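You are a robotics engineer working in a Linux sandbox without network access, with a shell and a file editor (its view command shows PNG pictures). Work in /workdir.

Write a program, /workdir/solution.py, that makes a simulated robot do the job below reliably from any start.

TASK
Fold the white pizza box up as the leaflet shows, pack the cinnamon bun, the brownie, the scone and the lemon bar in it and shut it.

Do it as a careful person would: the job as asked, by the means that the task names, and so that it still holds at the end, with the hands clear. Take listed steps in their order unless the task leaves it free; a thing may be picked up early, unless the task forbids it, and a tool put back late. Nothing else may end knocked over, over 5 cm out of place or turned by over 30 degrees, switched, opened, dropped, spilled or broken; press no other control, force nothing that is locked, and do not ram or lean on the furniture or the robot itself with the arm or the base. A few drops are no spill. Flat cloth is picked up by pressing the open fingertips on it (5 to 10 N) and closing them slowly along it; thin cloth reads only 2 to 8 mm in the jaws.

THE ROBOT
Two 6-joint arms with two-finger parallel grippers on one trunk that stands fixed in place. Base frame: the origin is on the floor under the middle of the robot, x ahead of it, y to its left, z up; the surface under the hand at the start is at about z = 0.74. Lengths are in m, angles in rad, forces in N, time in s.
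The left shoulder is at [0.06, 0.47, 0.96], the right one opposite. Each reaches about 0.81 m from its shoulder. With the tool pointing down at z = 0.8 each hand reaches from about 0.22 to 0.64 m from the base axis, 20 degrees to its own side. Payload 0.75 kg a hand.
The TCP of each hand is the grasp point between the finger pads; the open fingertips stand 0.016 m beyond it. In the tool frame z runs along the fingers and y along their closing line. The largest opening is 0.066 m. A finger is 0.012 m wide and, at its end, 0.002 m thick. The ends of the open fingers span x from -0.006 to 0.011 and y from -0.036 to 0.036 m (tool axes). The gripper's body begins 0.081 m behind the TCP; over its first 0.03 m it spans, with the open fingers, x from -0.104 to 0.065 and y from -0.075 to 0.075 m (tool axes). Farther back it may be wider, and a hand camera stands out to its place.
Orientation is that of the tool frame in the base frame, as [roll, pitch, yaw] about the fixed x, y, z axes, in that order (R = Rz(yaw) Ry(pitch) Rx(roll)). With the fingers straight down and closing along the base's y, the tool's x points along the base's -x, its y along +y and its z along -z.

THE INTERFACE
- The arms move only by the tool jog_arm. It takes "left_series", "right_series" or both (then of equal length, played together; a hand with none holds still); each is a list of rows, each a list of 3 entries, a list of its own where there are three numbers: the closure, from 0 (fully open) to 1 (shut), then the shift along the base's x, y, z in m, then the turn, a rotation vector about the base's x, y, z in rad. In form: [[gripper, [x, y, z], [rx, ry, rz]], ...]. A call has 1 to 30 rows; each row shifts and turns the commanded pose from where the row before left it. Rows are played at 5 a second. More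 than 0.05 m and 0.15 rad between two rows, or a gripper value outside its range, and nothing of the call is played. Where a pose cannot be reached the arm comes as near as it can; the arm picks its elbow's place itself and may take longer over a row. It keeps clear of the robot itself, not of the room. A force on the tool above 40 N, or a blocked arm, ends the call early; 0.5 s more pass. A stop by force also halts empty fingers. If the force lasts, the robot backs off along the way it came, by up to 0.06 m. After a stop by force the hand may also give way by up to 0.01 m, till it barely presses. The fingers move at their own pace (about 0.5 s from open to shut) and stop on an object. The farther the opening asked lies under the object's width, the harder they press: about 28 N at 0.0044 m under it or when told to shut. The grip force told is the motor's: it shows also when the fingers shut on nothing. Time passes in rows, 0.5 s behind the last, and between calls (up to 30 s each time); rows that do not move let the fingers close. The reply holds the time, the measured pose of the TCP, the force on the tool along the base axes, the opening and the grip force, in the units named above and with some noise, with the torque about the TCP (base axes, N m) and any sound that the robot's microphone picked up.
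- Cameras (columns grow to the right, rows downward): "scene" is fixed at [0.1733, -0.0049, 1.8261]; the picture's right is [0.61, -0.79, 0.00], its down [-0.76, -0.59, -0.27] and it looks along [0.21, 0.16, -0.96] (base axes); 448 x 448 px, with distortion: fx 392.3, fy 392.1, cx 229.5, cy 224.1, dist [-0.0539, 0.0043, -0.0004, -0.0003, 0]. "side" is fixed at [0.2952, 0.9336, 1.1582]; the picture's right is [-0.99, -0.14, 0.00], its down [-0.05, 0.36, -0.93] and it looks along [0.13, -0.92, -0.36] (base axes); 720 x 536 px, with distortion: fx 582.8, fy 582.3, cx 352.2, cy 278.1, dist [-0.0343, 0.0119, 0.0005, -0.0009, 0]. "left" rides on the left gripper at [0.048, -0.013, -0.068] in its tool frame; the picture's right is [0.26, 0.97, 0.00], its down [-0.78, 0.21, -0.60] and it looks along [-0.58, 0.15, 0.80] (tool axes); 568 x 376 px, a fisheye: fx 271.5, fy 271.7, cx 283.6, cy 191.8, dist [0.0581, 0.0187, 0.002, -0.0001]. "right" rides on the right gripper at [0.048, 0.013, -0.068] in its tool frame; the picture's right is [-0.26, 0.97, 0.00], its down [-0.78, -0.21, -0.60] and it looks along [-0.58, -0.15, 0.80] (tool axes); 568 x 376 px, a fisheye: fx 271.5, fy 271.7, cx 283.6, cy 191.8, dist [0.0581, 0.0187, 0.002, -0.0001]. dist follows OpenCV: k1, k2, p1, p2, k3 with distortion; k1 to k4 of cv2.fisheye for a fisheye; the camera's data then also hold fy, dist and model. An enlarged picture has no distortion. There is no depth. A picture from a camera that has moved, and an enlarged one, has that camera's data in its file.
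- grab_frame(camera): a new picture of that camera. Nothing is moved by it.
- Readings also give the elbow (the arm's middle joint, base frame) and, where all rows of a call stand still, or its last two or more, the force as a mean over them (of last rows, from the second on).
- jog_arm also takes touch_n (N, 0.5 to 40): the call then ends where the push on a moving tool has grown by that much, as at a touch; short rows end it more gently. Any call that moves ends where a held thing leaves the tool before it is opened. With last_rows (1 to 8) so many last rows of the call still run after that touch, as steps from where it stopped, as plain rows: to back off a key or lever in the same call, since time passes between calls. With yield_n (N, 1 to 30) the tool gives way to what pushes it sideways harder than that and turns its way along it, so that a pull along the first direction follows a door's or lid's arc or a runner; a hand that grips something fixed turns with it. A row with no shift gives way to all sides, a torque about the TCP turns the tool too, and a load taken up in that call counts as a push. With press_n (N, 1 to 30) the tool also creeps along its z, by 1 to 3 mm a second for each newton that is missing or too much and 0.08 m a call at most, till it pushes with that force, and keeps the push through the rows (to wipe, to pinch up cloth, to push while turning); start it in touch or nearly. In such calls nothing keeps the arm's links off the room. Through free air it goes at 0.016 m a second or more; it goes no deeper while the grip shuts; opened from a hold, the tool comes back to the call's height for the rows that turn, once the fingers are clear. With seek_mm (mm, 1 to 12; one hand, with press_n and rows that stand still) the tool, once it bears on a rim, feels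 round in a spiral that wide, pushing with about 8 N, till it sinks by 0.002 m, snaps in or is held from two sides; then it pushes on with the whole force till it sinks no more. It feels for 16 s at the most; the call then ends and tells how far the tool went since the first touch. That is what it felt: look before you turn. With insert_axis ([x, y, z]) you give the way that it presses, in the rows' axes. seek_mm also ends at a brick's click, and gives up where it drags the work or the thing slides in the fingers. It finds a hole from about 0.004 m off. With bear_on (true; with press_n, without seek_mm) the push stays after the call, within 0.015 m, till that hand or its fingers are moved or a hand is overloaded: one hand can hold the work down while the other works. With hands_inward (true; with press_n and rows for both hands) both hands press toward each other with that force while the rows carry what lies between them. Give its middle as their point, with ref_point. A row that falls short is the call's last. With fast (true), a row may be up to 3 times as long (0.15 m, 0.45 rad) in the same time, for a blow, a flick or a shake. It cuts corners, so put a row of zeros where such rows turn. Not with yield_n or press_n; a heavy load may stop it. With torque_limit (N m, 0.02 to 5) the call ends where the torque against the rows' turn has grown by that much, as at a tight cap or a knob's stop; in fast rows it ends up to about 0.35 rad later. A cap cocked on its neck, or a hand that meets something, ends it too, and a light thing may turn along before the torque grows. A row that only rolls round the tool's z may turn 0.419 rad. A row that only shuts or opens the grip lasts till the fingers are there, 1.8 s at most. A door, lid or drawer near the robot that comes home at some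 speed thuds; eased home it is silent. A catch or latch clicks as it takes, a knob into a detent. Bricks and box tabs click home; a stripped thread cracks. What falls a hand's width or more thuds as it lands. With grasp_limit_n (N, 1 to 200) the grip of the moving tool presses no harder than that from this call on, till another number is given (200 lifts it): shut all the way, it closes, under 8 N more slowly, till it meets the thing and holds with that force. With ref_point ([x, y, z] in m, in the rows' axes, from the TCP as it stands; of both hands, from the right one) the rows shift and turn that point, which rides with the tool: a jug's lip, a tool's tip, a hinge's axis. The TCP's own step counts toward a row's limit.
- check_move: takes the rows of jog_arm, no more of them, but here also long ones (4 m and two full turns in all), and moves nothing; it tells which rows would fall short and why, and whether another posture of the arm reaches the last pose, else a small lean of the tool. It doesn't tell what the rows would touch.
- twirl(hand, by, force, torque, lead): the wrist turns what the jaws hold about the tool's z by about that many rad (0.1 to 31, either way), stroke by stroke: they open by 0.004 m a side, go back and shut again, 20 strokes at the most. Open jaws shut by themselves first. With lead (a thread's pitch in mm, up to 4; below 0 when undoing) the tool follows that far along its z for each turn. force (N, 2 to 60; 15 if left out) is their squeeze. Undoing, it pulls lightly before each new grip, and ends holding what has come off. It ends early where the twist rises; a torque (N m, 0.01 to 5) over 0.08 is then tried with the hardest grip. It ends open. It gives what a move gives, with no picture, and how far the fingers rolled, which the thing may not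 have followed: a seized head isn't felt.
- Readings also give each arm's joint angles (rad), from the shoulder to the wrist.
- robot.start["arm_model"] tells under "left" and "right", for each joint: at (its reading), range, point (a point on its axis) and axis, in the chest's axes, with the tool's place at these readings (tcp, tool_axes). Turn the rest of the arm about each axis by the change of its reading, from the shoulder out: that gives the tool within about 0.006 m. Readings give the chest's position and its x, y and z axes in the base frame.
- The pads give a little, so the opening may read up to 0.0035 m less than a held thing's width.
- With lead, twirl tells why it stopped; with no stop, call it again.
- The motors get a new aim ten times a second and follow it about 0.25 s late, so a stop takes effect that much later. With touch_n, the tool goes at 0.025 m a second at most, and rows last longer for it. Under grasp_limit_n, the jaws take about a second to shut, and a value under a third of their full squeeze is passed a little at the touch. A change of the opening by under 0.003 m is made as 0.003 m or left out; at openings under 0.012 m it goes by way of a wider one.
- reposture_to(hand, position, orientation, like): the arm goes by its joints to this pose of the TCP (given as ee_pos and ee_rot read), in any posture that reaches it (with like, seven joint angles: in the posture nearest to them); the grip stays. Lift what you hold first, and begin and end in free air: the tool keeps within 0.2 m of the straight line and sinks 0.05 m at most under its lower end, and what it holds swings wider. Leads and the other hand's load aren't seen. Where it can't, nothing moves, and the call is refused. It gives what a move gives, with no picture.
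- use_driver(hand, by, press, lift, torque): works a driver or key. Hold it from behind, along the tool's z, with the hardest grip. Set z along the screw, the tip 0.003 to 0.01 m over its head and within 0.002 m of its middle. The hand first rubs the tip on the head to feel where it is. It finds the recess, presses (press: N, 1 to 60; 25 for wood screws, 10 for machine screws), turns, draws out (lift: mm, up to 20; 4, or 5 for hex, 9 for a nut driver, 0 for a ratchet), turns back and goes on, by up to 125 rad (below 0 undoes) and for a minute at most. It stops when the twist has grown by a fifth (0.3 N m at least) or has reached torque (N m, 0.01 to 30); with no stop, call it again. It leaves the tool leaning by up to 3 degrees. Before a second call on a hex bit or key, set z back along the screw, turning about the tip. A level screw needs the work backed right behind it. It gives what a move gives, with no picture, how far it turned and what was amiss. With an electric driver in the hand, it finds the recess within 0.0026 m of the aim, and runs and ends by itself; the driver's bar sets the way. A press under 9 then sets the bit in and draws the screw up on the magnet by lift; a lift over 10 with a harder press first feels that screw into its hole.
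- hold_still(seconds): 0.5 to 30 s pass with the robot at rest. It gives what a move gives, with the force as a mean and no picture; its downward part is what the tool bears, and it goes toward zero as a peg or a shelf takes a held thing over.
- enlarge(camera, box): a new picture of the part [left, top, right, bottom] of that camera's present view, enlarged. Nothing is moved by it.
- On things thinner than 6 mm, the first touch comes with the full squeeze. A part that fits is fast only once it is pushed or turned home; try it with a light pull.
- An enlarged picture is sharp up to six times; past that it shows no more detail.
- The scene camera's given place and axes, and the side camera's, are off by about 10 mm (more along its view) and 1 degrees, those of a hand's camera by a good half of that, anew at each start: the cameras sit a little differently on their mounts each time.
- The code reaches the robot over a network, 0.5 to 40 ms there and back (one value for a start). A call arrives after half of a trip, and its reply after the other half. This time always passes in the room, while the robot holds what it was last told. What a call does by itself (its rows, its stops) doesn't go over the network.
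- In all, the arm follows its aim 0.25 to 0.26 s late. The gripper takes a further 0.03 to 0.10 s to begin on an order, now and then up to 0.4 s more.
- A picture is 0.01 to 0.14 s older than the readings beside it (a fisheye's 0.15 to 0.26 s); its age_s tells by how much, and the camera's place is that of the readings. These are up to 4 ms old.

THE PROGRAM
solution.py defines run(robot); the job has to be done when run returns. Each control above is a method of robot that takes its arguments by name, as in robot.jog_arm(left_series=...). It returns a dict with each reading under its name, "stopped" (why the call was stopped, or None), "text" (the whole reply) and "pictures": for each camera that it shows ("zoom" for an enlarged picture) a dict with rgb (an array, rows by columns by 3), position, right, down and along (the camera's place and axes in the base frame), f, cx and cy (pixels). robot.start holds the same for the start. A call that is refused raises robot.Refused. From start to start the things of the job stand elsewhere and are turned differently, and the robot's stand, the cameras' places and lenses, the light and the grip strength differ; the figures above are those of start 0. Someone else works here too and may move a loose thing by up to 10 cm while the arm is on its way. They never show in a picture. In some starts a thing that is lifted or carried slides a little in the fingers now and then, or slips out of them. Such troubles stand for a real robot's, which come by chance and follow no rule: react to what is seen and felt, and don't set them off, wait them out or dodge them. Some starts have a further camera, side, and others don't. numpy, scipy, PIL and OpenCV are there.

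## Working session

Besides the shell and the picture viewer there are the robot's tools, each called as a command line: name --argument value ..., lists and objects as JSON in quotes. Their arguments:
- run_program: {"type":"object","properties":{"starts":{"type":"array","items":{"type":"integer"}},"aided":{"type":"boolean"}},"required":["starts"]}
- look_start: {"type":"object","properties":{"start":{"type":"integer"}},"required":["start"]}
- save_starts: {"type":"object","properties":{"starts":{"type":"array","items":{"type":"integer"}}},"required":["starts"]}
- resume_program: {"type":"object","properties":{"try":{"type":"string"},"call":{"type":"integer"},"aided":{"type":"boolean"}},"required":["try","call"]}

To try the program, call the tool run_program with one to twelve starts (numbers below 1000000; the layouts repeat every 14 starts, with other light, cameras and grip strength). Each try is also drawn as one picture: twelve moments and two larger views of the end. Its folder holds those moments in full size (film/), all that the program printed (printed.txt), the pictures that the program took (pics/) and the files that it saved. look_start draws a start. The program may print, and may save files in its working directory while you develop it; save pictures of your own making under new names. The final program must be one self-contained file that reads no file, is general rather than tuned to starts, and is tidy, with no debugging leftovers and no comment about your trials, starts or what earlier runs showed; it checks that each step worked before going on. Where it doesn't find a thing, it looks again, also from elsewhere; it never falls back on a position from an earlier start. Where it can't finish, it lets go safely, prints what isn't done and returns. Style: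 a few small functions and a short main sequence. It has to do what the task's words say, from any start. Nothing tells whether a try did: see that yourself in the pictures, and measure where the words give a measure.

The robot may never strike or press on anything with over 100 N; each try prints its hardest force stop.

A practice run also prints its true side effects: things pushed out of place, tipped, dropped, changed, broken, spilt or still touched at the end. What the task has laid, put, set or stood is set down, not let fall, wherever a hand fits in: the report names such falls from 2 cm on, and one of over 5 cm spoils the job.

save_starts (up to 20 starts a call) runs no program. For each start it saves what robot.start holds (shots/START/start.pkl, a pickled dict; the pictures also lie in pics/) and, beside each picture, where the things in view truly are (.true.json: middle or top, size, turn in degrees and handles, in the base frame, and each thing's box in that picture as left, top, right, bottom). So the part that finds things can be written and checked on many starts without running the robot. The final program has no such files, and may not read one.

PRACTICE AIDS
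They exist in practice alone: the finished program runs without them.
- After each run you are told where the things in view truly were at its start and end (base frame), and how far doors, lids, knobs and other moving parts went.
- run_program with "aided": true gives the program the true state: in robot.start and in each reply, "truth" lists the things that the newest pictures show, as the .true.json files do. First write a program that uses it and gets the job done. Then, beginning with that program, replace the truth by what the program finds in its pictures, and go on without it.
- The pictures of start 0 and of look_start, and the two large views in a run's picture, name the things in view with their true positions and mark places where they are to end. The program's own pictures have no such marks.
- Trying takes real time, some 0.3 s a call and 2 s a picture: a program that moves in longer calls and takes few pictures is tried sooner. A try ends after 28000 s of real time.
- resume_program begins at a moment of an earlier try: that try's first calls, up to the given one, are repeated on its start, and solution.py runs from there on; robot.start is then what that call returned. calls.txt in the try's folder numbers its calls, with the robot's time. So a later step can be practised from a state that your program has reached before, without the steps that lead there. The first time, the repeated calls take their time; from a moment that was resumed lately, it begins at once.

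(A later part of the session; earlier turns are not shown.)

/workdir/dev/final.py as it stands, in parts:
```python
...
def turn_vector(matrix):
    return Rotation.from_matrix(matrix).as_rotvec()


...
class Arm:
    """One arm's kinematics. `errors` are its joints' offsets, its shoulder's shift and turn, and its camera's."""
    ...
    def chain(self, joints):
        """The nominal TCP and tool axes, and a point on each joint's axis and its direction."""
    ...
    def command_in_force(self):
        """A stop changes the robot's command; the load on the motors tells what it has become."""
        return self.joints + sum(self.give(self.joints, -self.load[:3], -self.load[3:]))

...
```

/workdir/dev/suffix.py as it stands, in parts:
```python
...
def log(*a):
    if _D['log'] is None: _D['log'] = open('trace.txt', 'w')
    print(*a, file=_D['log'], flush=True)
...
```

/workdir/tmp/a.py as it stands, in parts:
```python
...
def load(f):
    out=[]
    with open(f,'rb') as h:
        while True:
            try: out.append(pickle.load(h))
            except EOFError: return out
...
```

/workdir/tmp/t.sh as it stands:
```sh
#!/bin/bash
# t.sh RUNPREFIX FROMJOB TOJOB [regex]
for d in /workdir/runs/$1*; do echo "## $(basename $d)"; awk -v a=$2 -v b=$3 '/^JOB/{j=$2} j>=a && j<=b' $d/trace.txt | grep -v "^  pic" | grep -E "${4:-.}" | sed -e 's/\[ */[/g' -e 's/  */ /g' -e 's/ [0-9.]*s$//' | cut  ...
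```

```bash
cd /workdir && tmp/t.sh 062 19 22 "JOB|food|!!|>>|pack:.*o[0-9]" | cut -c1-140 | head -150
```

```text
## 062_start28
JOB 19 pack the cinnamon bun call 324
 food cinnamon bun 0.39 [284.8 -96.5 750. ] 0 err [-156.2 -471.5] yaw 114.0 tilt 0
 food cinnamon bun 0.92 [449.1 371.2 750. ] 0 err [8.1 -3.8] yaw 114.0 tilt 0
 food cinnamon bun 0.90 [449.1 371.2 750. ] 0 err [8.1 -3.8] yaw 114.0 tilt 0
c328 712s pack:1255 | l e[1 -1 3] F[4 0 0] o65.9
c329 712s pack:1256 | l e[2 -1 2] F[4 0 -1] o65.9 | r e[-1 -3 0] F[-2 0 -1] o0.0
 food cinnamon bun 0.77 [446.1 368.2 750. ] 0 err [5.1 -6.8] yaw 114.0 tilt 0
c331 714s pack:1267 | l e[-1 1 0] F[-1 0 -2] o65.9
c332 718s pack:1268 | l e[-1 1 -2] F[-2 0 -4] o46.0
c333 722s pack:1269 | l e[-3 2 -3] F[1 0 -2] o46.0
c334 723s pack:1270 | l e[-2 1 -1] F[-1 1 -2] o46.0
c335 726s pack:1271 | l e[-1 -1 2] F[0 -1 3] o60.8
c336 729s pack:1272 | l e[1 0 0] F[-2 1 -2] o60.8
 food cinnamon bun 0.98 [359.4 -12.2 750. ] 0 err [4.4 -2.2] yaw 113.0 tilt 0
 food cinnamon bun 0.97 [357.4 -12.2 743. ] 0 err [2.4 -2.2] yaw 113.0 tilt 0
JOB 20 pack the lemon bar call 338
 food lemon bar 0.40 [317.5 -25.9 750. ] 90 err [-38.5 -361.9] yaw -161.0 tilt 0
 food lemon bar 0.80 [365.1 333.8 750. ] 20 err [9.1 -2.2] yaw -161.0 tilt 0
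 food lemon bar 0.80 [364.1 333.8 750. ] 20 err [8.1 -2.2] yaw -161.0 tilt 0
c342 735s pack:1255 | l e[2 -2 -2] F[4 -3 -1] o65.9
c343 736s pack:1256 | l e[2 -2 -3] F[3 -2 0] o65.9 | r e[-2 -3 0] F[0 0 0] o0.0
 food lemon bar 0.78 [361.1 331.8 750. ] 20 err [5.1 -4.2] yaw -161.0 tilt 0
c345 738s pack:1267 | l e[-3 2 -3] F[-1 0 -2] o65.9
c346 742s pack:1268 | l e[-5 2 -4] F[0 -1 -3] o37.1
c347 746s pack:1269 | l e[-4 1 0] F[0 1 -1] o37.1
c348 747s pack:1270 | l e[-4 1 -1] F[1 0 -2] o37.1
c349 749s pack:1271 | l e[-1 -2 1] F[-1 2 3] o44.9
c350 753s pack:1272 | l e[0 1 1] F[-1 2 -2] o44.9
 food lemon bar 0.59 [417.5 -6. 750. ] 90 err [6.5 -3. ] yaw -89.0 tilt 0
 food lemon bar 0.61 [414.5 -6. 743. ] 90 err [3.5 -3. ] yaw -89.0 tilt 0
JOB 21 pack the brownie call 352
 food brownie 0.76 [359.6 -12.2 750. ] 0 err [-115.4 -305.2] yaw 120.0 tilt 0
 food brownie 0.71 [357.6 -13.2 743. ] 0 err [-117.4 -306.2] yaw 120.0 tilt 0
c355 760s pack:1255 | l e[0 -2 2] F[4 -7 0] o65.9
c356 761s pack:1256 | l e[0 -3 1] F[4 -6 -1] o65.9 | r e[-2 -3 0] F[1 0 -1] o0.0
 food brownie 0.70 [360.6 -18.2 743. ] 15 err [-114.4 -311.2] yaw 120.0 tilt 0
c358 762s pack:1267 | l e[1 -1 5] F[-2 1 -5] o65.5
c359 766s pack:1268 | l e[-2 1 -1] F[2 -2 -3] o46.4
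c360 768s pack:1269 | l e[-2 2 0] F[1 1 -2] o46.0
c361 769s pack:1270 | l e[-1 2 0] F[0 0 -2] o46.0
c362 773s pack:1271 | l e[0 0 3] F[0 0 3] o55.4
c363 776s pack:1272 | l e[-2 0 -1] F[-1 2 -1] o55.4
 food brownie 0.74 [347.9 61.2 750. ] 40 err [-127.1 -231.8] yaw 120.0 tilt 0
 food brownie 0.69 [344.9 62.2 743. ] 40 err [-130.1 -230.8] yaw 120.0 tilt 0
JOB 22 pack the scone call 365
 food scone 0.64 [284.8 -87.1 750. ] 0 err [-107.2 -341.1] yaw 134.0 tilt 0
 food scone 0.63 [284.8 -87.1 750. ] 0 err [-107.2 -341.1] yaw 134.0 tilt 0
c368 783s pack:1255 | l e[0 0 1] F[4 -8 0] o65.9
c369 784s pack:1256 | l e[1 -1 1] F[4 -8 -1] o65.9 | r e[-2 -3 0] F[0 0 1] o0.0
 food scone 0.33 [285.8 -69.1 750. ] 0 err [-106.2 -323.1] yaw 134.0 tilt 0
 !! Failed('the scone is not under the hand')
 food scone 0.63 [284.8 -87.6 750. ] 0 err [-107.2 -341.6] yaw 134.0 tilt 0
 food scone 0.63 [284.8 -87.6 750. ] 0 err [-107.2 -341.6] yaw 134.0 tilt 0
c379 799s pack:1255 | l e[1 -1 2] F[3 -8 0] o65.9
c380 800s pack:1256 | l e[0 -3 2] F[2 -4 -1] o65.9 | r e[-1 0 -1] F[0 1 -1] o14.0
 food scone 0.35 [286.8 -70.6 750. ] 0 err [-105.2 -324.6] yaw 134.0 tilt 0
 !! Failed('the scone is not under the hand')
 food scone 0.64 [284.7 -87.2 750. ] 0 err [-107.3 -341.2] yaw 134.0 tilt 0
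 food scone 0.63 [284.7 -87.2 750. ] 0 err [-107.3 -341.2] yaw 134.0 tilt 0
c390 816s pack:1255 | l e[1 -1 2] F[3 -8 -1] o65.9
c391 817s pack:1256 | l e[1 -2 3] F[2 -8 -1] o65.9 | r e[-1 0 -2] F[0 0 -1] o28.1
 food scone 0.34 [286.7 -70.2 750. ] 0 err [-105.3 -324.2] yaw 134.0 tilt 0
 !! Failed('the scone is not under the hand')
## 062_start29
JOB 19 pack the cinnamon bun call 322
 food cinnamon bun 0.31 [488.5 -96.4 750. ] 0 err [46.5 -397.4] yaw 17.0 tilt 0
 food cinnamon bun 0.93 [450.8 300. 750. ] 0 err [8.8 -1. ] yaw 17.0 tilt 0
 food cinnamon bun 0.92 [450.8 299. 750. ] 0 err [8.8 -2. ] yaw 17.0 tilt 0
c326 703s pack:1255 | l e[3 -4 3] F[5 -1 -1] o65.9
c327 704s pack:1256 | l e[4 -4 3] F[5 -1 0] o65.9 | r e[-4 -3 -3] F[-2 1 0] o0.0
 food cinnamon bun 0.77 [449.8 296. 750. ] 0 err [7.8 -5. ] yaw 17.0 tilt 0
c329 706s pack:1267 | l e[1 -3 2] F[-1 1 -2] o65.9
c330 710s pack:1268 | l e[0 -4 0] F[-2 0 -4] o46.2
c331 714s pack:1269 | l e[0 -3 5] F[-1 2 -2] o46.2
c332 715s pack:1270 | l e[1 -4 4] F[1 -1 -1] o46.2
c333 717s pack:1271 | l e[2 -5 5] F[-2 2 2] o61.4
c334 721s pack:1272 | l e[2 -7 5] F[-2 2 -2] o61.4
 food cinnamon bun 0.97 [365. -22.8 750. ] 0 err [2. -0.8] yaw 16.0 tilt 0
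 food cinnamon bun 0.96 [367. -22.8 743. ] 0 err [4. -0.8] yaw 16.0 tilt 0
JOB 20 pack the lemon bar call 336
 food lemon bar 0.39 [320.4 -24.2 750. ] 90 err [-93.6 -414.2] yaw 102.0 tilt 0
 food lemon bar 0.76 [423.8 388.5 750. ] 100 err [9.8 -1.5] yaw 102.0 tilt 0
 food lemon bar 0.75 [423.8 388.5 750. ] 100 err [9.8 -1.5] yaw 102.0 tilt 0
c340 726s pack:1255 | l e[1 -5 6] F[4 1 0] o65.9
c341 727s pack:1256 | l e[1 -5 5] F[4 0 -1] o65.9 | r e[-5 -3 -3] F[-1 0 -1] o0.0
 food lemon bar 0.63 [424.8 385.5 750. ] 100 err [10.8 -4.5] yaw 102.0 tilt 0
c343 728s pack:1267 | l e[0 -4 2] F[-2 0 -1] o65.9
c344 732s pack:1268 | l e[-3 -5 0] F[1 0 -2] o37.4
c345 737s pack:1269 | l e[-1 -5 6] F[-1 2 -2] o37.4
c346 738s pack:1270 | l e[-2 -3 0] F[7 -8 -2] o37.4
c347 740s pack:1271 | l e[2 -7 4] F[0 0 4] o45.1
c348 744s pack:1272 | l e[1 -6 5] F[-2 2 -1] o45.1
 food lemon bar 0.61 [424.8 -21.8 750. ] 90 err [0.8 -2.8] yaw 91.0 tilt 0
 food lemon bar 0.64 [428.8 -20.8 743. ] 90 err [4.8 -1.8] yaw 91.0 tilt 0
JOB 21 pack the brownie call 350
 food brownie 0.72 [370.4 -22.1 750. ] 40 err [14.4 -299.1] yaw 23.0 tilt 0
 food brownie 0.67 [371.4 -22.1 743. ] 35 err [15.4 -299.1] yaw 23.0 tilt 0
c353 750s pack:1255 | l e[-2 -9 8] F[5 -7 -1] o65.9
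c354 752s pack:1256 | l e[-1 -10 8] F[4 -6 0] o65.9 | r e[-5 -3 -3] F[0 0 1] o0.0
 food brownie 0.66 [373.4 -27.1 743. ] 25 err [17.4 -304.1] yaw 23.0 tilt 0
c356 753s pack:1267 | l e[3 -6 10] F[1 -1 -4] o65.9
c357 757s pack:1268 | l e[2 -4 3] F[3 -4 -2] o46.6
c358 759s pack:1269 | l e[1 -1 4] F[0 1 -2] o46.6
c359 761s pack:1270 | l e[1 -2 3] F[0 0 -2] o46.6
c360 763s pack:1271 | l e[4 -4 7] F[1 0 2] o54.8
c361 766s pack:1272 | l e[1 -3 3] F[-1 0 -2] o54.8
 food brownie 0.74 [365.9 52.8 750. ] 40 err [9.9 -224.2] yaw 23.0 tilt 0
 food brownie 0.70 [369.9 54.8 743. ] 25 err [13.9 -222.2] yaw 23.0 tilt 0
JOB 22 pack the scone call 363
 food scone 0.50 [487.1 -79.1 750. ] 0 err [159.1 -444.1] yaw 37.0 tilt 0
 food scone 0.98 [336.8 364.5 750. ] 0 err [8.8 -0.5] yaw 37.0 tilt 0
 food scone 0.98 [337.8 364.5 750. ] 0 err [9.8 -0.5] yaw 37.0 tilt 0
c367 771s pack:1255 | l e[-3 -1 3] F[-2 0 -2] o65.5
c368 772s pack:1256 | l e[-2 -2 2] F[-1 -1 -2] o65.5 | r e[-6 -3 -3] F[0 0 -1] o0.0
 food scone 0.94 [337.8 363.5 750. ] 0 err [9.8 -1.5] yaw 37.0 tilt 0
c370 774s pack:1267 | l e[-2 -2 3] F[-2 0 -2] o65.5
c371 778s pack:1268 | l e[-2 -4 2] F[-2 0 -3] o42.5
c372 782s pack:1269 | l e[0 -4 1] F[-1 1 -2] o42.5
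c373 783s pack:1270 | l e[-1 -4 3] F[-1 2 -1] o42.5
c374 786s pack:1271 | l e[1 -4 4] F[0 0 2] o55.5
c375 789s pack:1272 | l e[1 -1 1] F[-1 1 -2] o55.5
 food scone 0.95 [422. 42.8 750. ] 0 err [1. -2.2] yaw 37.0 tilt 0
 food scone 0.94 [425. 42.8 743. ] 0 err [4. -2.2] yaw 37.0 tilt 0
## 062_start30
JOB 19 pack the cinnamon bun call 338
 food cinnamon bun 0.43 [494.3 -86.9 750. ] 0 err [116.3 -491.9] yaw 90.0 tilt 0
 food cinnamon bun 0.94 [372.8 407.6 750. ] 0 err [-5.2 2.6] yaw 90.0 tilt 0
 food cinnamon bun 0.93 [372.8 407.6 750. ] 0 err [-5.2 2.6] yaw 90.0 tilt 0
c342 732s pack:1255 | l e[-15 2 -13] F[4 2 0] o66.0
c343 733s pack:1256 | l e[-15 2 -15] F[3 1 -1] o66.0 | r e[-5 -2 -4] F[-3 0 0] o0.0
 food cinnamon bun 0.78 [368.8 404.6 750. ] 0 err [-9.2 -0.4] yaw 90.0 tilt 0
c345 735s pack:1267 | l e[-9 3 -7] F[3 -3 -19] o66.0
c346 752s pack:1268 | l e[-12 2 -8] F[5 -2 -20] o51.7
c347 757s pack:1269 | l e[-9 3 -9] F[0 -1 -1] o48.2
c348 758s pack:1270 | l e[-8 4 -7] F[3 -3 -6] o48.0
c349 763s pack:1271 | l e[-4 4 -8] F[-1 0 3] o60.9
c350 766s pack:1272 | l e[-5 3 -9] F[-2 2 -2] o60.9
 food cinnamon bun 0.97 [355.3 -14.9 750. ] 0 err [-4.7 2.1] yaw 82.0 tilt 0
 food cinnamon bun 0.97 [356.3 -14.9 743. ] 0 err [-3.7 2.1] yaw 82.0 tilt 0
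JOB 20 pack the lemon bar call 352
 food lemon bar 0.43 [433.9 93.3 750. ] 0 err [145.9 -310.7] yaw 174.0 tilt 0
 food lemon bar 0.79 [282.8 407.6 750. ] 175 err [-5.2 3.6] yaw 174.0 tilt 0
 food lemon bar 0.79 [282.8 406.6 750. ] 175 err [-5.2 2.6] yaw 174.0 tilt 0
c356 773s pack:1255 | l e[-7 5 -12] F[-2 -1 -1] o66.0
c357 774s pack:1256 | l e[-9 5 -12] F[-1 1 -2] o66.0 | r e[-6 -1 -5] F[-1 0 0] o0.0
 food lemon bar 0.83 [282.8 405.6 750. ] 175 err [-5.2 1.6] yaw 174.0 tilt 0
c359 776s pack:1267 | l e[-8 6 -5] F[2 -1 -4] o66.0
 >> left hand out of reach, approached as far as the arm can: row 4 (row 4: the arm can't take that pose from this posture; short by 0.005 m
c360 780s pack:1268 | l e[-8 1 -6] F[0 2 -6] o37.2
```

View /workdir/runs/062_start29/film.png

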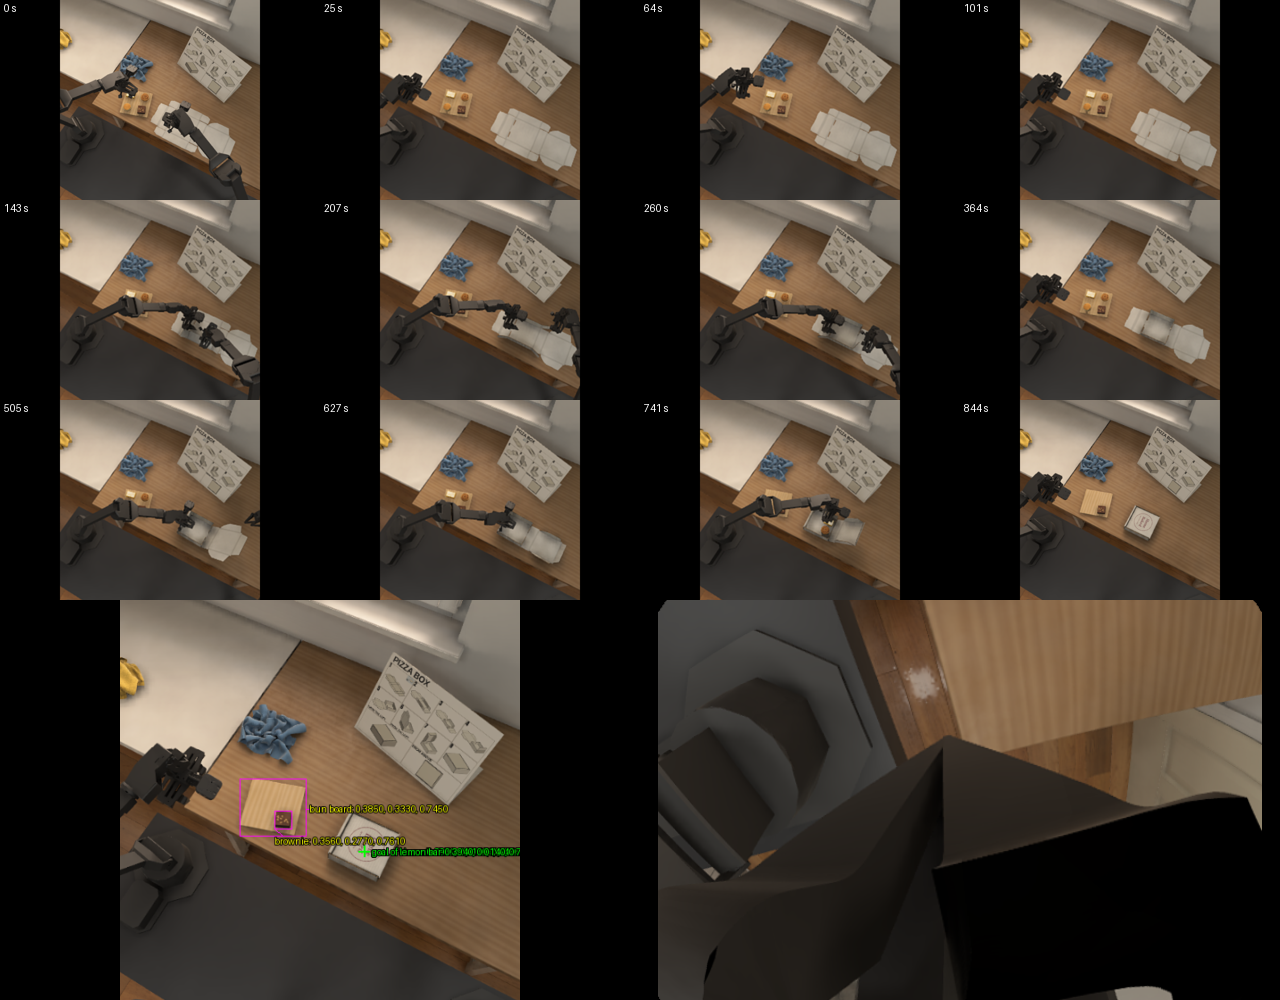

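```bash
cd /workdir && for r in 062_start30 ; do tmp/t.sh $r 4 18 "JOB|!!|>>|^ +L" ; done | cut -c1-150
```

```text
## 062_start30
JOB 4 fold the near side wall call 106
 L39 [409.3 -128. -3.3] moved [-0.1 -0.2 -0.1] mis 0.01 err [-4.7 4. -0.3]
 L40 [409.8 -128.2 -2.9] moved [0.6 -0.2 0.4] mis 0.01 err [-5.2 3.8 0.1]
 L41 [411.9 -128.2 -2.8] moved [2. -0. 0.1] mis 0.01 err [-4.1 3.8 0.2] NS=88/90 NFE=-28/? NBE=-27/-28
JOB 5 fold the far side wall call 121
 L42 [412. -128.3 -2.7] moved [0.1 -0.1 0. ] mis 0.01 err [-4. 3.7 0.3]
 L43 [413.8 -125.5 -3.4] moved [1.8 2.8 -0.7] mis 0.02 err [-4.2 3.5 -0.4]
 L44 [413.6 -125.7 -3.3] moved [-0.2 -0.1 0.1] mis 0.02 err [-4.4 3.3 -0.3] FS=89/? FFE=-27/? FBE=-27/-27
JOB 6 fold the far back ear call 139
 L45 [414.2 -125.8 -3.4] moved [0.6 -0.2 -0. ] mis 0.01 err [-3.8 3.2 -0.4]
 L46 [414.9 -126.9 -3.4] moved [0.7 -1.1 -0.1] mis 0.01 err [-4.1 3.1 -0.4] FS=87/? FBE=92/92
JOB 7 fold the near back ear call 153
 L47 [414.8 -126.9 -3.4] moved [-0.2 0. 0. ] mis 0.01 err [-4.2 3.1 -0.4]
 L48 [415.6 -128. -3.6] moved [0.8 -1.2 -0.2] mis 0.01 err [-4.4 4. 0.4] NS=86/88 NBE=92/92
JOB 8 fold the far front ear call 167
 L49 [415.8 -128. -3.6] moved [0.2 0.1 -0.1] mis 0.02 err [-4.2 4. 0.4]
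 L50 [413. -83.8 0.3] moved [13. -8.8 0.3] mis 0.01 err [-5. 3.2 0.3]
 L51 [413.2 -83.3 0.3] moved [0.3 0.4 0. ] mis 0.01 err [-4.8 3.7 0.3]
 L52 [415.3 -81.3 0.7] moved [2.1 2. 0.4] mis 0.01 err [-4.7 3.7 -0.3] FS=85/? FFE=91/?
JOB 9 fold the near front ear call 188
 L53 [415.3 -81.8 0.6] moved [-0. -0.4 -0. ] mis 0.02 err [-4.7 3.2 -0.4]
 L54 [417.8 -79.9 0.7] moved [2.5 1.9 0. ] mis 0.01 err [-4.2 3.1 -0.3] NS=86/? NFE=92/?
JOB 10 raise the front wall call 202
 L55 [417.7 -79.7 0.6] moved [-0.1 0.2 -0.1] mis 0.01 err [-4.3 3.3 -0.4]
 L56 [418.6 -80.9 -1.3] moved [0.9 -1.2 -1.9] mis 0.03 err [-4.4 4.1 -0.3] front=14/16
 L57 [418.5 -81.3 -1.1] moved [-0.1 -0.4 0.1] mis 0.04 err [-4.5 3.7 -0.1] front=51/50
JOB 11 roll the front wall over call 218
 >> stopped in row 2 (left hand): the held thing left the tool; the commanded pose is now the measured one
 L58 [414.9 -69.1 -0.7] moved [-3.6 12.2 0.5] mis 0.09 err [-6.1 2.9 0.3] rim=90/96 NS=86/91 FS=85/91
 >> heard: click, click
 L59 [412.5 -66.3 -1.6] moved [-2.4 2.8 -1. ] mis 0.01 err [-3.5 3.7 -0.6] NS=89/? FS=92/?
JOB 12 raise the back wall call 243
 L60 [412. -66.3 -1.5] moved [-0.5 -0. 0.1] mis 0.01 err [-4. 3.7 -0.5]
 L61 [416.9 -58. -1.7] moved [4.8 8.4 -0.2] mis 0.01 err [-4.1 3. -0.7] back=39/38
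JOB 13 turn the far wing in call 256
 L62 [399.5 -63.8 -5.8] moved [2.5 6.2 -0.8] mis 0.01 err [-3.5 2.2 -0.8]
 L63 [396.3 -61.1 -7.2] moved [-3.2 2.8 -1.4] mis 0.01 err [-4.7 0.9 -0.2] tip 5 back=38/37
 L64 [397.5 -56.8 -7.3] moved [1.2 4.3 -0.1] mis 0.01 err [-4.5 1.2 -0.3] tip 5 back=37/39 FW=65/?
JOB 14 turn the near wing in call 269
 L65 [394.1 -51.3 -8.5] moved [-3.4 5.5 -1.2] mis 0.01 err [-5.9 -3.3 -0.5] tip 18 back=36/38
 L66 [392.6 -48.4 -9.4] moved [-1.5 3. -0.9] mis 0.01 err [-5.4 -2.4 -0.4] tip 18 back=33/34 NW=62/?
JOB 15 turn the flap in call 281
 L67 [400.5 -61.9 -4.7] moved [3.5 8.1 0.3] mis 0.01 err [-3.5 4.1 0.3]
 L68 [396.6 -57.8 -6.4] moved [-3.9 4.2 -1.8] mis 0.01 err [-4.4 -0.8 -0.4] tip 13 back=34/34
 L69 [398.2 -53.5 -6.1] moved [1.5 4.2 0.4] mis 0.01 err [-3.8 3.5 -0.1] back=1/1 flap=55/?
JOB 16 crease the far wing call 297
 L70 [408.3 -62.2 -1.7] moved [3.3 7.8 0.3] mis 0.01 err [-3.7 2.8 0.3]
 L71 [403.9 -62.8 -4.4] moved [-4.3 -0.7 -2.6] mis 0.01 err [-4.1 3.2 -0.4] back=2/2 FW=90/?
JOB 17 crease the near wing call 311
 L72 [405.3 -62.4 -2.5] moved [1.4 0.5 1.8] mis 0.02 err [-3.7 3.6 -0.5] back=2/2 NW=87/?
JOB 18 stand the lid up call 322
 L73 [408.4 -54.9 -3.2] moved [3.1 7.5 -0.6] mis 0.01 err [-3.6 3.1 -0.2] back=40/40
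 L74 [390.4 26. -0.5] moved [0.4 6. -0.5] mis 0.01 err [-3.6 3. -0.5]
```

```bash
cd /workdir && tmp/t.sh 062_start30 23 23 | cut -c1-170 | head -60
```

```text
## 062_start30
JOB 23 shut the lid call 393
c394 853s shut:1290 | l e[-14 41 57] F[4 -3 -1] o49.3 | r e[-31 -10 32] F[0 -1 -1] o0.0
c395 855s shut:1290 | l e[-4 5 -4] F[3 -3 -2] o49.3 | r e[-6 1 -5] F[0 -1 -2] o0.0
 L98 [365.2 23.4 0.6] moved [-0.2 0.2 0. ] mis 0.03 err [-4.8 2.4 -0.4]
c397 858s shut:1292 | l e[-7 5 -1] F[4 -7 -19] o48.4 | r e[-1 1 -3] F[2 1 -2] o0.0
c398 861s shut:1293 | r e[1 -4 -6] F[4 6 -1] o0.0
c399 863s shut:1294 | r e[2 -5 -7] F[4 7 -2] o0.0
c400 865s shut:1295 | l e[-7 3 -5] F[4 -4 0] o49.3
c401 866s shut:1296 | r e[1 -4 -5] F[4 6 -2] o0.0
 L99 [364.9 24.7 -0. ] moved [-0.3 1.3 -0.7] mis 0.02 err [-5.1 1.7 -0. ] lid=70/68
c403 868s shut:1299 | l e[-6 5 -4] F[3 -4 0] o49.3
c404 870s shut:1300 | l e[-4 7 -6] F[6 -10 0] o49.3 | r e[2 -6 -9] F[-2 1 -7] o0.0
c405 873s shut:1301 | l e[-4 6 -6] F[4 -10 -1] o49.5 | r e[1 -6 -9] F[-1 1 -7] o0.0
c406 873s shut:1302 | l e[-7 5 -8] F[-6 1 4] o49.5 | r e[0 -7 -9] F[-2 -3 -1] o0.0
c407 875s shut:1303 | l e[-7 4 -7] F[-6 1 6] o49.5 | r e[-1 -8 -9] F[-3 -1 0] o0.0
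c408 877s shut:1304 | l e[-5 10 -11] F[-5 -2 11] o49.5 | r e[4 -5 3] F[7 13 -20] o0.0
c409 878s shut:1305 | l e[-6 11 -12] F[-5 -2 11] o49.7 | r e[4 -5 3] F[6 12 -20] o0.0
c410 880s shut:1306 | l e[-2 13 -7] F[-5 -2 3] o49.3 | r e[6 -3 5] F[0 6 -3] o0.0
c411 882s shut:1307 | l e[-12 9 -16] F[-1 1 -2] o49.3 | r e[0 -2 -5] F[4 7 -3] o0.0
c412 888s shut:1309 | l e[-13 10 -17] F[-1 0 -2] o49.3 | r e[0 -1 -5] F[3 6 -2] o0.0
c413 889s shut:1310 | r e[-3 -1 -4] F[-5 -6 1] o0.0
c414 893s shut:1311 | l e[-13 10 -17] F[0 -1 -2] o49.3 | r e[-3 -1 -4] F[-4 -5 2] o0.0
c415 895s shut:1312 | l e[-9 4 -5] F[-3 2 2] o49.3
c416 900s shut:1313 | l e[11 -19 -10] F[-3 2 -2] o49.3 | r e[20 17 1] F[-3 -1 -1] o0.0
c417 902s shut:1313 | l e[-6 3 -4] F[-3 1 -2] o49.3 | r e[-4 -2 -3] F[-2 0 -2] o0.0
 L100 [365.8 4.9 -0.5] moved [0.9 -19.9 -0.5] mis 0.22 err [-4.2 22.9 -0.5] back=54/? lid=37/55 flap=85/1
 !! not yet
c419 909s shut:1290 | l e[-14 45 57] F[4 -3 -1] o49.3 | r e[-17 -47 12] F[3 2 1] o0.0
c420 911s shut:1290 | l e[-5 4 -5] F[3 -3 -1] o49.3 | r e[0 1 -4] F[3 3 1] o0.0
 L101 [365.6 3.9 -0.1] moved [-0.2 -1. 0.4] mis 0.23 err [-4.4 21.9 -0.1] lid=37/55 flap=85/1
c422 914s shut:1292 | l e[-10 9 -16] F[0 0 -1] o49.3 | r e[-4 -1 -8] F[1 1 -2] o0.0
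c423 917s shut:1293 | r e[13 -7 11] F[6 15 -18] o0.0
c424 919s shut:1294 | r e[34 -22 36] F[-4 -3 0] o0.0
 >> stopped in row 7 (right hand): the force on the tool passed its limit at 40 N (the readings are from after the stop); the commanded pose is now the measured one
c425 920s shut:1294 | l e[5 30 -23] F[-1 -1 -1] o49.3 | r e[34 -22 36] F[-3 -2 0] o0.0
 !! Failed('stopped in row 7 (right hand): the force on the tool passed its limit at 40 N (the readings are from after the stop); the commanded pose is now the measured o
c426 922s let_go:1329 | r e[1 0 0] F[-4 -5 1] o14.1
c427 925s let_go:1330 | r e[0 -1 1] F[-3 -1 -2] o14.1
c428 926s reposture:542 | r e[-1 1 -2] F[-1 -1 -1] o14.1
c429 928s let_go:1329 | l e[3 -1 3] F[1 0 4] o63.4
c430 934s let_go:1330 | l e[48 -104 -33] F[-3 2 0] o63.4
c431 936s let_go:1330 | l e[0 -1 1] F[-3 2 -2] o63.4
c432 936s reposture:542 | l e[-1 0 -1] F[0 1 -2] o63.4
c433 942s shut:1290 | l e[-7 41 62] F[4 -3 -1] o50.4 | r e[-15 -46 14] F[3 3 1] o0.0
c434 945s shut:1290 | l e[3 0 0] F[3 -3 -1] o50.4 | r e[1 1 -1] F[4 2 -1] o0.0
 L102 [385.6 23.7 7.8] moved [19.9 19.9 7.9] mis 0.44 err [-17.4 5.7 4.8] lid=37/55 flap=85/1
 L104 [367.3 23.4 30. ] moved [16.7 14.5 -9.9] mis 0.41 err [-35.7 5.4 27. ] lid=37/55 flap=85/1
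 !! Failed('the box does not look as it should')
c438 949s let_go:1329 | r e[0 0 3] F[0 -1 3] o14.1
c439 952s let_go:1330 | r e[-2 0 0] F[-2 -1 -2] o14.1
c440 953s reposture:542 | r e[-2 0 -2] F[1 0 0] o14.1
c441 955s let_go:1329 | l e[-1 0 1] F[-4 3 3] o64.2
c442 961s let_go:1330 | l e[49 -112 -29] F[-3 2 -1] o64.2
c443 963s let_go:1330 | l e[-1 -2 1] F[-2 2 -3] o64.2
c444 964s reposture:542 | l e[-1 0 -1] F[0 0 -2] o64.2
c445 965s let_go:1329 | r e[1 -1 -2] F[2 1 4] o27.9
c446 966s let_go:1330 | r e[-1 0 2] F[-3 -1 -2] o27.9
c447 967s reposture:542 | r e[0 0 -1] F[-1 -1 -1] o27.9
c448 969s let_go:1329 | l e[1 1 -1] F[2 -1 3] o64.2
```

```bash
cd /workdir && cat > dev/drift.py <<'E'
import sys,pickle,glob,numpy as np
sys.path.append('/workdir/dev'); import final as S
np.set_printoptions(linewidth=220,suppress=True,precision=1)
start=pickle.load(open('/workdir/shots/1/start.pkl','rb'))
for d in sorted(glob.glob('/workdir/runs/'+sys.argv[1]+'*')):
    print(d); L=[]
    with open(d+'/log.pkl','rb') as f:
        while True:
            try: L.append(pickle.load(f))
            except EOFError: break
    for h in S.HANDS:
        a=S.Arm(h,start); out=[]; last=-99
        for r in L:
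            x=r[h]; a.errors=x['errors']; p,R=a.chain(x['wanted'])[:2]
            if r['stopped']: out.append('STOP%d'%r['call'])
            if abs(abs(p[1])-450)<30 and p[2]>1000 and r['call']>last+14 and (h in r['moved'] or r['control']=='hold_still'):
                p2,R2=a.chain(x['q'])[:2]
                if np.linalg.norm(p2-p)<30: out.append('%d:%s%s'%(r['call'],(p2-p).round().astype(int),(1000*S.turn_vector(R2@R.T)).round().astype(int))); last=r['call']
        print(' ',h,' '.join(out).replace('[ ','[').replace('  ',' '))
E
python3 dev/drift.py 062
```

```text
/workdir/runs/062_start28
  left 5:[0 -1 3][-2 -17 -7] 50:[-2 2 1][3 -5 3] 65:[-3 3 -1][8 0 -1] 82:[-3 3 -1][8 0 -1] 111:[-2 -2 0][-2 -5 -6] 129:[-2 0 1][2 -6 -2] 157:[-2 1 0][-2 -1 -4] 178:[-1 0 1][0 -5 -4] 231:[-2 0 1][-2 -5 -1] 324:[-2 1 -1][-4 -2 -3] 350:[0 1 1][2 -1 1] 375:[-3 1 1][1 -2 -2] 397:[-2 -1 -1][5 -1 -7]
  right 5:[-1 0 3][ 0 -13  4] 20:[-1 0 1][-3 -6 7] 35:[-2 -1 0][-3 -3 5] 84:[-2 -1 0][-9 -4 -3] 111:[-2 -1 0][-5 -7 7] 129:[0 -2 2][-2 -5 8] 157:[-1 -1 2][0 -3 5] 178:[0 -1 1][0 -2 11] 231:[0 -1 0][-4 -3 1] 257:[-1 -3 1][0 -2 9] 282:[0 -4 1][0 0 3] 307:[0 -2 0][-6 -3 2] 329:[-1 -3 0][-2 1 -4] 356:[-2 -3 0][-2 2 -5] 371:[4 -3 -1][-3 12 -8] 391:[-1 0 -2][-1 5 3]
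/workdir/runs/062_start29
  left 5:[-1 0 3][-1 -12 -1] 52:[0 1 3][-5 -7 0] 69:[-2 2 2][3 0 -3] 107:[0 1 5][-5 -7 -3] 125:[-4 1 0][-5 -6 -5] 153:[1 0 1][-3 -5 0] 174:[0 4 -1][-4 -4 -4] STOP219 229:[2 -5 5][-15 12 -3] 322:[1 -6 6][-15 16  0] 348:[1 -6 6][-16 12 -5] 375:[2 -1 1][-8 16 -3] 400:[12 -13  4][-46 19 98]
  right 5:[-1 -1 1][-5 -10 -5] 22:[0 -2 -1][-3 -3 6] 37:[-1 -3 -1][-3 -1 4] 80:[-1 -2 1][-6 -2 6] 107:[-2 0 2][-3 -11  0] 125:[0 -1 3][-5 -2 3] 153:[-1 0 1][-5 -1 7] 174:[-2 0 3][-5 -1 1] STOP219 229:[-1 0 -1][0 2 -3] 245:[-1 -1 0][0 2 -7] 267:[-3 0 -1][ 1  4 -14] 294:[-2 0 0][-6 2 -4] 316:[-3 -3 -1][0 3 -7] 341:[-5 -3 -3][-4 7 -7] 368:[-6 -3 -3][-4 8 -7] 400:[13 7 3][-3 2 57]
/workdir/runs/062_start30
  left 5:[-1 0 0][0 -2 -5] 26:[1 -1 1][-6 -7 -3] 59:[-1 -2 0][0 -7 -5] 74:[-2 0 -1][5 -2 -3] 91:[-3 0 -2][5 -2 -3] 120:[-2 -1 1][-3 -12 -7] 138:[-2 -1 0][-3 -7 -4] 166:[-1 -2 1][-1 -8 -5] 187:[-1 -2 0][-2 -7 -10] STOP230 242:[-8 0 -8][17 -24 -4] 338:[-8 1 -9][14 -22 -4] 364:[-6 2 -3][16 -29 -4] 391:[-7 3 -4][18 -27 -8] 416:[11 -19 -9][-68 -3 190] STOP424 431:[0 -1 1][-1 4 -2] 448:[2 0 -1][3 9 6]
  right 5:[0 0 3][ 5 -12 -4] 26:[0 -1 1][0 -2 2] 41:[-2 -2 0][-3 1 1] 56:[-2 -2 0][-3 0 2] 93:[-2 0 0][-4 -3 0] 120:[-1 2 0][-7 -5 1] 138:[0 2 0][-5 -1 7] 166:[-1 1 -2][-3 -5 0] 187:[-1 2 0][0 -6 3] STOP230 242:[-4 0 -3][-11  4  7] 268:[-4 0 -3][-13  5 -2] 296:[-4 -1 -3][-11  7  1] 321:[-5 -2 -3][-17  2  8] 343:[-5 -1 -4][-14  7 -2] 370:[-6 -1 -4][-14  7  1] 416:[21 17 1][-10  3 120] STOP424 439:[-2 0 0][-2 -5 3]
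/workdir/runs/062_start31
  left 5:[-1 0 1][-1 -6 -2] 24:[-1 1 0][-1 -4 0] 57:[-2 3 0][-3 -5 1] 74:[-4 4 -1][2 0 -2] 90:[-1 3 -1][-4 -2 5] 115:[2 -3 -1][-2 -9 -4] 133:[-3 2 3][1 -7 -7] 161:[0 0 -1][-6 -6 -1] 182:[0 2 3][0 -7 -6] 235:[0 0 2][-5 -2 -3] 331:[-3 0 1][-1 -8 -2] 357:[0 0 1][-1 -10 -6] 384:[-2 2 1][0 -5 -2] 409:[15 -20 -5][-88  1 188]
  right 5:[-1 -1 2][-5 -11 -3] 24:[-3 -1 1][0 -7 9] 39:[-4 -3 0][-3 -4 7] 54:[-5 -3 -1][-4 -1 9] 88:[-1 -2 1][-5 -2 -2] 115:[0 -1 1][-3 -6 7] 133:[-2 -2 1][-2 -5 2] 161:[-1 -3 -1][-2 -4 4] 182:[-2 -1 -1][-2 -4 -1] 235:[-1 -1 0][-2 -5 4] 251:[0 -1 0][3 -7 -7] 273:[-2 -1 -1][ 1 -10 -3] 289:[2 0 -1][-6 -11  4] 314:[-2 -2 -2][-2 -7 -3] 336:[-3 -1 -3][-3 -10 -4] 363:[-4 -1 -3][-5 -9 -5] 410:[-1 -1 -3][-4 -9 -2]
```

```bash
cd /workdir && cat > tmp/est.py <<'E'
import sys,pickle,glob,numpy as np
sys.path.append('/workdir/dev'); import final as S
np.set_printoptions(linewidth=220,suppress=True,precision=1)
start=pickle.load(open('/workdir/shots/1/start.pkl','rb'))
for d,a0,a1 in (('062_start28',214,232),('062_start29',212,230),('062_start30',222,243)):
    print(d); L=[]
    with open('/workdir/runs/'+d+'/log.pkl','rb') as f:
        while True:
            try: L.append(pickle.load(f))
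            except EOFError: break
    for r in L:
        if not a0<=r['call']<=a1: continue
        o=[]
        for h in S.HANDS:
            a=S.Arm(h,start); x=r[h]; a.joints=x['q']; a.load=x['load']
            p,R=a.chain(a.command_in_force())[:2]
            o.append('%s %s %s F%s'%(h[0],(p-x['cmd'][0]).round().astype(int),(1000*S.turn_vector(R@x['cmd'][1].T)).round().astype(int),x['load'][:3].round().astype(int)))
        print(r['call'],r['where'][-8:],r['control'][:4],'STOP' if r['stopped'] else '',*o)
E
python3 tmp/est.py; tmp/t.sh 062_start30 11 11 | cut -c1-130
```

```text
062_start28
214 ont:1038 jog_  l [-4  2 -7] [15 15 -6] F[ 4 -5 -1] r [ 0 -2  1] [ 2 -1 -1] F[-8 -8 28]
215 ont:1039 hold  l [-2  2 -6] [ 9 14 -1] F[ 3 -5 -1] r [ 1 -2  2] [ 3 -3 -3] F[-8 -7 27]
216 ont:1038 jog_  l [4 0 8] [-20 -10  13] F[-3  4  5] r [ 1 -3  2] [ 2 -2 -4] F[-8 -6 26]
217 ont:1039 hold  l [2 2 3] [-11  -3  11] F[-2  3  6] r [ 1 -2  1] [ 3 -2 -4] F[-8 -7 27]
218 ont:1038 jog_  l [6 1 7] [-25 -11   8] F[-5  6 12] r [ 3 -3  2] [ 5 -4 -9] F[-8 -6 26]
219 ont:1039 hold  l [4 1 5] [-13  -8   5] F[-4  4 12] r [ 3 -3  2] [ 3 -4 -5] F[-8 -7 27]
220 ont:1040 jog_  l [3 0 6] [-13  -8   1] F[-1  1  8] r [-3  1 -1] [-3 11 13] F[ 4  3 -2]
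221 ont:1041 jog_  l [-1 -2  5] [-19  -4  -4] F[-4  6 14] r [-4  0 -3] [-8 15 15] F[ 4  4 -1]
223 ont:1044 jog_  l [ 3 -7 14] [-44 -19  -6] F[-5  9  4] r [-2  0 -1] [-5  8 14] F[ 4  3 -3]
224 ont:1045 jog_  l [ 1  7 -4] [17  7  7] F[ 2 -5  0] r [-2  0 -1] [-6  9 14] F[ 4  3 -2]
225 ont:1046 hold  l [-3  3 -3] [15  7  0] F[ 3 -4  0] r [-2  0 -1] [-5 10 13] F[ 3  2 -2]
226 ont:1049 jog_  l [ -7   7 -10] [30 19  3] F[ 6 -9  0] r [-2 -1 -2] [-7 11 10] F[ 3  3 -2]
227 ont:1050 hold  l [-2  8 -6] [22 11  7] F[ 4 -7 -1] r [-2  0  0] [-4  7 10] F[ 2  2 -2]
228 ont:1051 jog_  l [-2 -2  4] [-9 -3 -6] F[ 0  0 16] r [-3  2  0] [-1  7 15] F[ 3  1 -2]
229 ont:1052 hold  l [ 1 -2  5] [-12  -8  -3] F[-1  0 16] r [-2  0 -1] [-5  9 12] F[ 3  2 -1]
230 ont:1054 jog_  l [ -4   5 -10] [31 14  4] F[ 5 -7 -2] r [ 0 -3  0] [-4  7  5] F[ 2  3 -2]
231 ont:1055 jog_  l [0 1 1] [6 4 3] F[ 2 -1  2] r [ 2 -1  0] [-3  6 -1] F[2 1 1]
062_start29
212 ont:1038 jog_  l [ 8  4 10] [-16 -22  17] F[-3  2  4] r [-2 -3 -2] [-6 11 -8] F[-1 -1 26]
213 ont:1039 hold  l [6 2 7] [-12 -19  12] F[-2  2  5] r [-1 -3 -2] [-5  8 -7] F[-2 -2 26]
214 ont:1038 jog_  l [-1 -1  4] [-11 -11  -2] F[-4  6 13] r [ 0 -3 -2] [-5  7 -8] F[-2 -1 26]
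215 ont:1039 hold  l [3 0 7] [-16 -15   7] F[-3  4 10] r [ 0 -3 -2] [-6  9 -8] F[-2 -1 26]
216 ont:1040 jog_  l [4 1 6] [-12 -17   5] F[-2  2  9] r [-3  1 -6] [-6 18 14] F[ 5  3 -2]
217 ont:1041 jog_  l [-1 -1  3] [-15  -8  -8] F[-4  6 14] r [-3  2 -4] [-4 12 12] F[ 4  2 -2]
219 ont:1044 jog_ STOP l [2 8 5] [-63  -1  -5] F[ 4 -5  1] r [ 2  1 -3] [-1 -3  8] F[0 0 0]
220 ont:1044 hold  l [0 7 6] [-65   2  -6] F[ 4 -6  0] r [ 2  1 -3] [-2 -2  9] F[0 0 0]
221 ont:1044 jog_  l [  7 -10  17] [-58 -41  -4] F[-6 10  3] r [-1 -1 -4] [-7 14  2] F[ 3  3 -2]
222 ont:1045 jog_  l [-6  5 -9] [27 19 -7] F[  9 -12  -1] r [-3  2 -5] [-6 15  9] F[ 4  1 -2]
223 ont:1046 hold  l [-2  6 -8] [21 13  0] F[  6 -10  -1] r [-3  1 -5] [-7 15  8] F[ 3  1 -1]
224 ont:1049 jog_  l [-3  3 -7] [19  9  2] F[  7 -10  -2] r [-3  0 -6] [-9 16  5] F[ 3  2 -1]
225 ont:1050 hold  l [ 0  2 -3] [9 1 2] F[ 5 -8 -2] r [-2  0 -4] [-5 12  3] F[ 3  2 -2]
226 ont:1051 jog_  l [6 1 5] [-10 -16   9] F[ 3 -6 13] r [-2  1 -5] [-5 13  5] F[ 2  0 -1]
227 ont:1052 hold  l [ 2 -2  4] [-14 -15   0] F[ 3 -5 13] r [-1  0 -4] [-5 11  2] F[ 2  1 -2]
228 ont:1054 jog_  l [-2  1 -9] [17 12  6] F[ 6 -9 -1] r [-3  0 -5] [-7 17  5] F[2 1 0]
229 ont:1055 jog_  l [ 4 -4  4] [-7 27 -3] F[ 3 -1  3] r [ 0  0 -2] [-1 17 -7] F[3 1 3]
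062_start30
222 ont:1036 hold  l [ 1 -3 10] [-20 -15  -4] F[-3  6  4] r [ 0  1 -2] [ 0  3 -2] F[-5 -4 27]
223 ont:1038 jog_  l [-6  0 -6] [ 23  10 -12] F[ 5 -6 -1] r [4 0 0] [ 2 -3 -6] F[-6 -4 27]
224 ont:1039 hold  l [-4  1 -7] [19 13 -8] F[ 4 -4  0] r [-2  2 -2] [-2  5  1] F[-4 -4 27]
225 ont:1038 jog_  l [6 3 7] [-13 -11  15] F[-4  4  6] r [ 0  2 -1] [0 2 1] F[-4 -3 26]
226 ont:1039 hold  l [5 2 6] [-12 -11  10] F[-3  4  6] r [-1  1 -2] [-1  4  0] F[-4 -4 27]
227 ont:1038 jog_  l [ 1 -3  6] [-20  -8  -5] F[-4  6 10] r [ 1 -2 -3] [-5  5 -6] F[-4 -2 27]
228 ont:1039 hold  l [-2 -6  7] [-19 -11 -12] F[-4  7 10] r [-3  3 -2] [-1  5  4] F[-3 -4 26]
229 ont:1040 jog_  l [2 0 4] [-9 -7 -4] F[-3  4 10] r [-6  5 -6] [-5 12 13] F[ 5  2 -3]
230 ont:1041 jog_ STOP l [ 3 -6 15] [-31 -25  -8] F[-3  4  1] r [ 1  3 -6] [ 1 -3  3] F[0 0 1]
231 ont:1041 hold  l [ 7 -5 19] [-36 -30   0] F[-4  4  0] r [ 4  3 -3] [ 6 -9 -2] F[-2  0  0]
232 ont:1041 jog_  l [-1  0 -1] [-2  1 -1] F[-4  5  4] r [-6  1 -7] [-14  23  14] F[ 4  3 -2]
234 ont:1044 jog_  l [-2 -3  1] [-18  -1  -2] F[-4  7  5] r [-8  1 -7] [-15  27  17] F[ 4  3 -2]
235 ont:1045 jog_  l [ -8   8 -17] [43 30  2] F[ 4 -6  0] r [-8  1 -8] [-16  27  16] F[ 4  2 -1]
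236 ont:1046 hold  l [ -6  11 -16] [46 29  8] F[ 4 -8  0] r [-7  3 -6] [-11  23  17] F[ 3  1 -2]
237 ont:1049 jog_  l [-12   9 -20] [55 38  1] F[ 6 -9  1] r [-6  1 -6] [-13  21  15] F[ 3  2 -2]
238 ont:1050 hold  l [-10   5 -14] [37 31  2] F[ 5 -7 -1] r [-6  3 -5] [-9 19 15] F[ 2  1 -2]
239 ont:1051 jog_  l [-6  0 -7] [ 9  9 -9] F[-2  2 23] r [-4 -1 -5] [-11  19   7] F[ 2  2 -2]
240 ont:1052 hold  l [ -9   2 -11] [ 20  17 -10] F[-1  1 25] r [-6 -1 -7] [-14  23  10] F[ 2  2 -1]
241 ont:1054 jog_  l [-12   6 -20] [49 37 -5] F[ 5 -7 -1] r [-5  0 -6] [-12  20  10] F[ 2  2 -1]
242 ont:1055 jog_  l [-5  2 -9] [ 29 -13   2] F[ 2 -2  2] r [-2  0 -4] [-14  18   2] F[2 2 3]
## 062_start30
JOB 11 roll the front wall over call 218
c219 436s roll_front:1032 | r e[-3 -1 1] F[5 4 -24] o45.1
c220 437s roll_front:1033 | l e[0 2 0] F[3 -3 -2] o50.2
c221 442s roll_front:1034 | l e[0 6 -6] F[5 -8 -6] o60.5
c222 447s roll_front:1036 | l e[0 5 -6] F[3 -6 -4] o60.5 | r e[-2 -1 1] F[5 4 -27] o45.1
c223 448s roll_front:1038 | l e[-1 4 -4] F[-5 6 1] o49.9
c224 450s roll_front:1039 | l e[0 5 -3] F[-4 4 0] o49.9 | r e[-2 -1 1] F[4 4 -27] o45.1
c225 451s roll_front:1038 | l e[0 1 -1] F[4 -4 -6] o43.8
c226 453s roll_front:1039 | l e[0 0 -1] F[3 -4 -6] o43.8 | r e[-2 -1 1] F[4 4 -27] o45.1
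c227 454s roll_front:1038 | l e[1 1 1] F[4 -5 -10] o37.6
c228 455s roll_front:1039 | l e[0 1 0] F[4 -7 -10] o37.4 | r e[-2 -1 0] F[3 4 -26] o45.1
c229 458s roll_front:1040 | r e[-1 1 -2] F[-5 -3 3] o45.5
c230 460s roll_front:1041 | l e[0 4 -6] F[3 -4 -1] o28.4
 >> stopped in row 2 (left hand): the held thing left the tool; the commanded pose is now the measured one
c231 462s roll_front:1041 | l e[-1 4 -6] F[4 -4 0] o28.4 | r e[-1 2 -1] F[1 0 0] o45.5
c232 462s roll_front:1041 | l e[-5 8 -17] F[4 -5 -4] o28.2 | r e[-5 -1 -2] F[-4 -3 2] o45.5
 L58 [414.9 -69.1 -0.7] moved [-3.6 12.2 0.5] mis 0.09 err [-6.1 2.9 0.3] rim=90/96 NS=86/91 FS=85/91
c234 464s roll_front:1044 | l e[-5 1 -7] F[4 -7 -5] o29.5
c235 466s roll_front:1045 | l e[-4 1 -2] F[-4 6 0] o9.2
c236 468s roll_front:1046 | l e[-4 1 -1] F[-4 8 0] o9.2 | r e[-6 -1 -3] F[-3 -1 2] o45.5
c237 469s roll_front:1049 | l e[-6 -1 -3] F[-6 9 -1] o8.8
c238 472s roll_front:1050 | l e[-5 -1 -2] F[-5 7 1] o8.8 | r e[-6 -1 -2] F[-2 -1 2] o45.5
c239 473s roll_front:1051 | l e[-7 -1 -5] F[2 -2 -23] o9.2
 >> heard: click, click
c240 475s roll_front:1052 | l e[-7 -1 -5] F[1 -1 -25] o9.2 | r e[-5 -2 -2] F[-2 -2 1] o45.5
c241 480s roll_front:1054 | l e[-10 3 -10] F[-5 7 1] o46.2
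c242 484s roll_front:1055 | l e[-7 1 -8] F[-2 2 -2] o46.2 | r e[-4 0 -3] F[-2 -2 -3] o45.5
 L59 [412.5 -66.3 -1.6] moved [-2.4 2.8 -1. ] mis 0.01 err [-3.5 3.7 -0.6] NS=89/? FS=92/?
```

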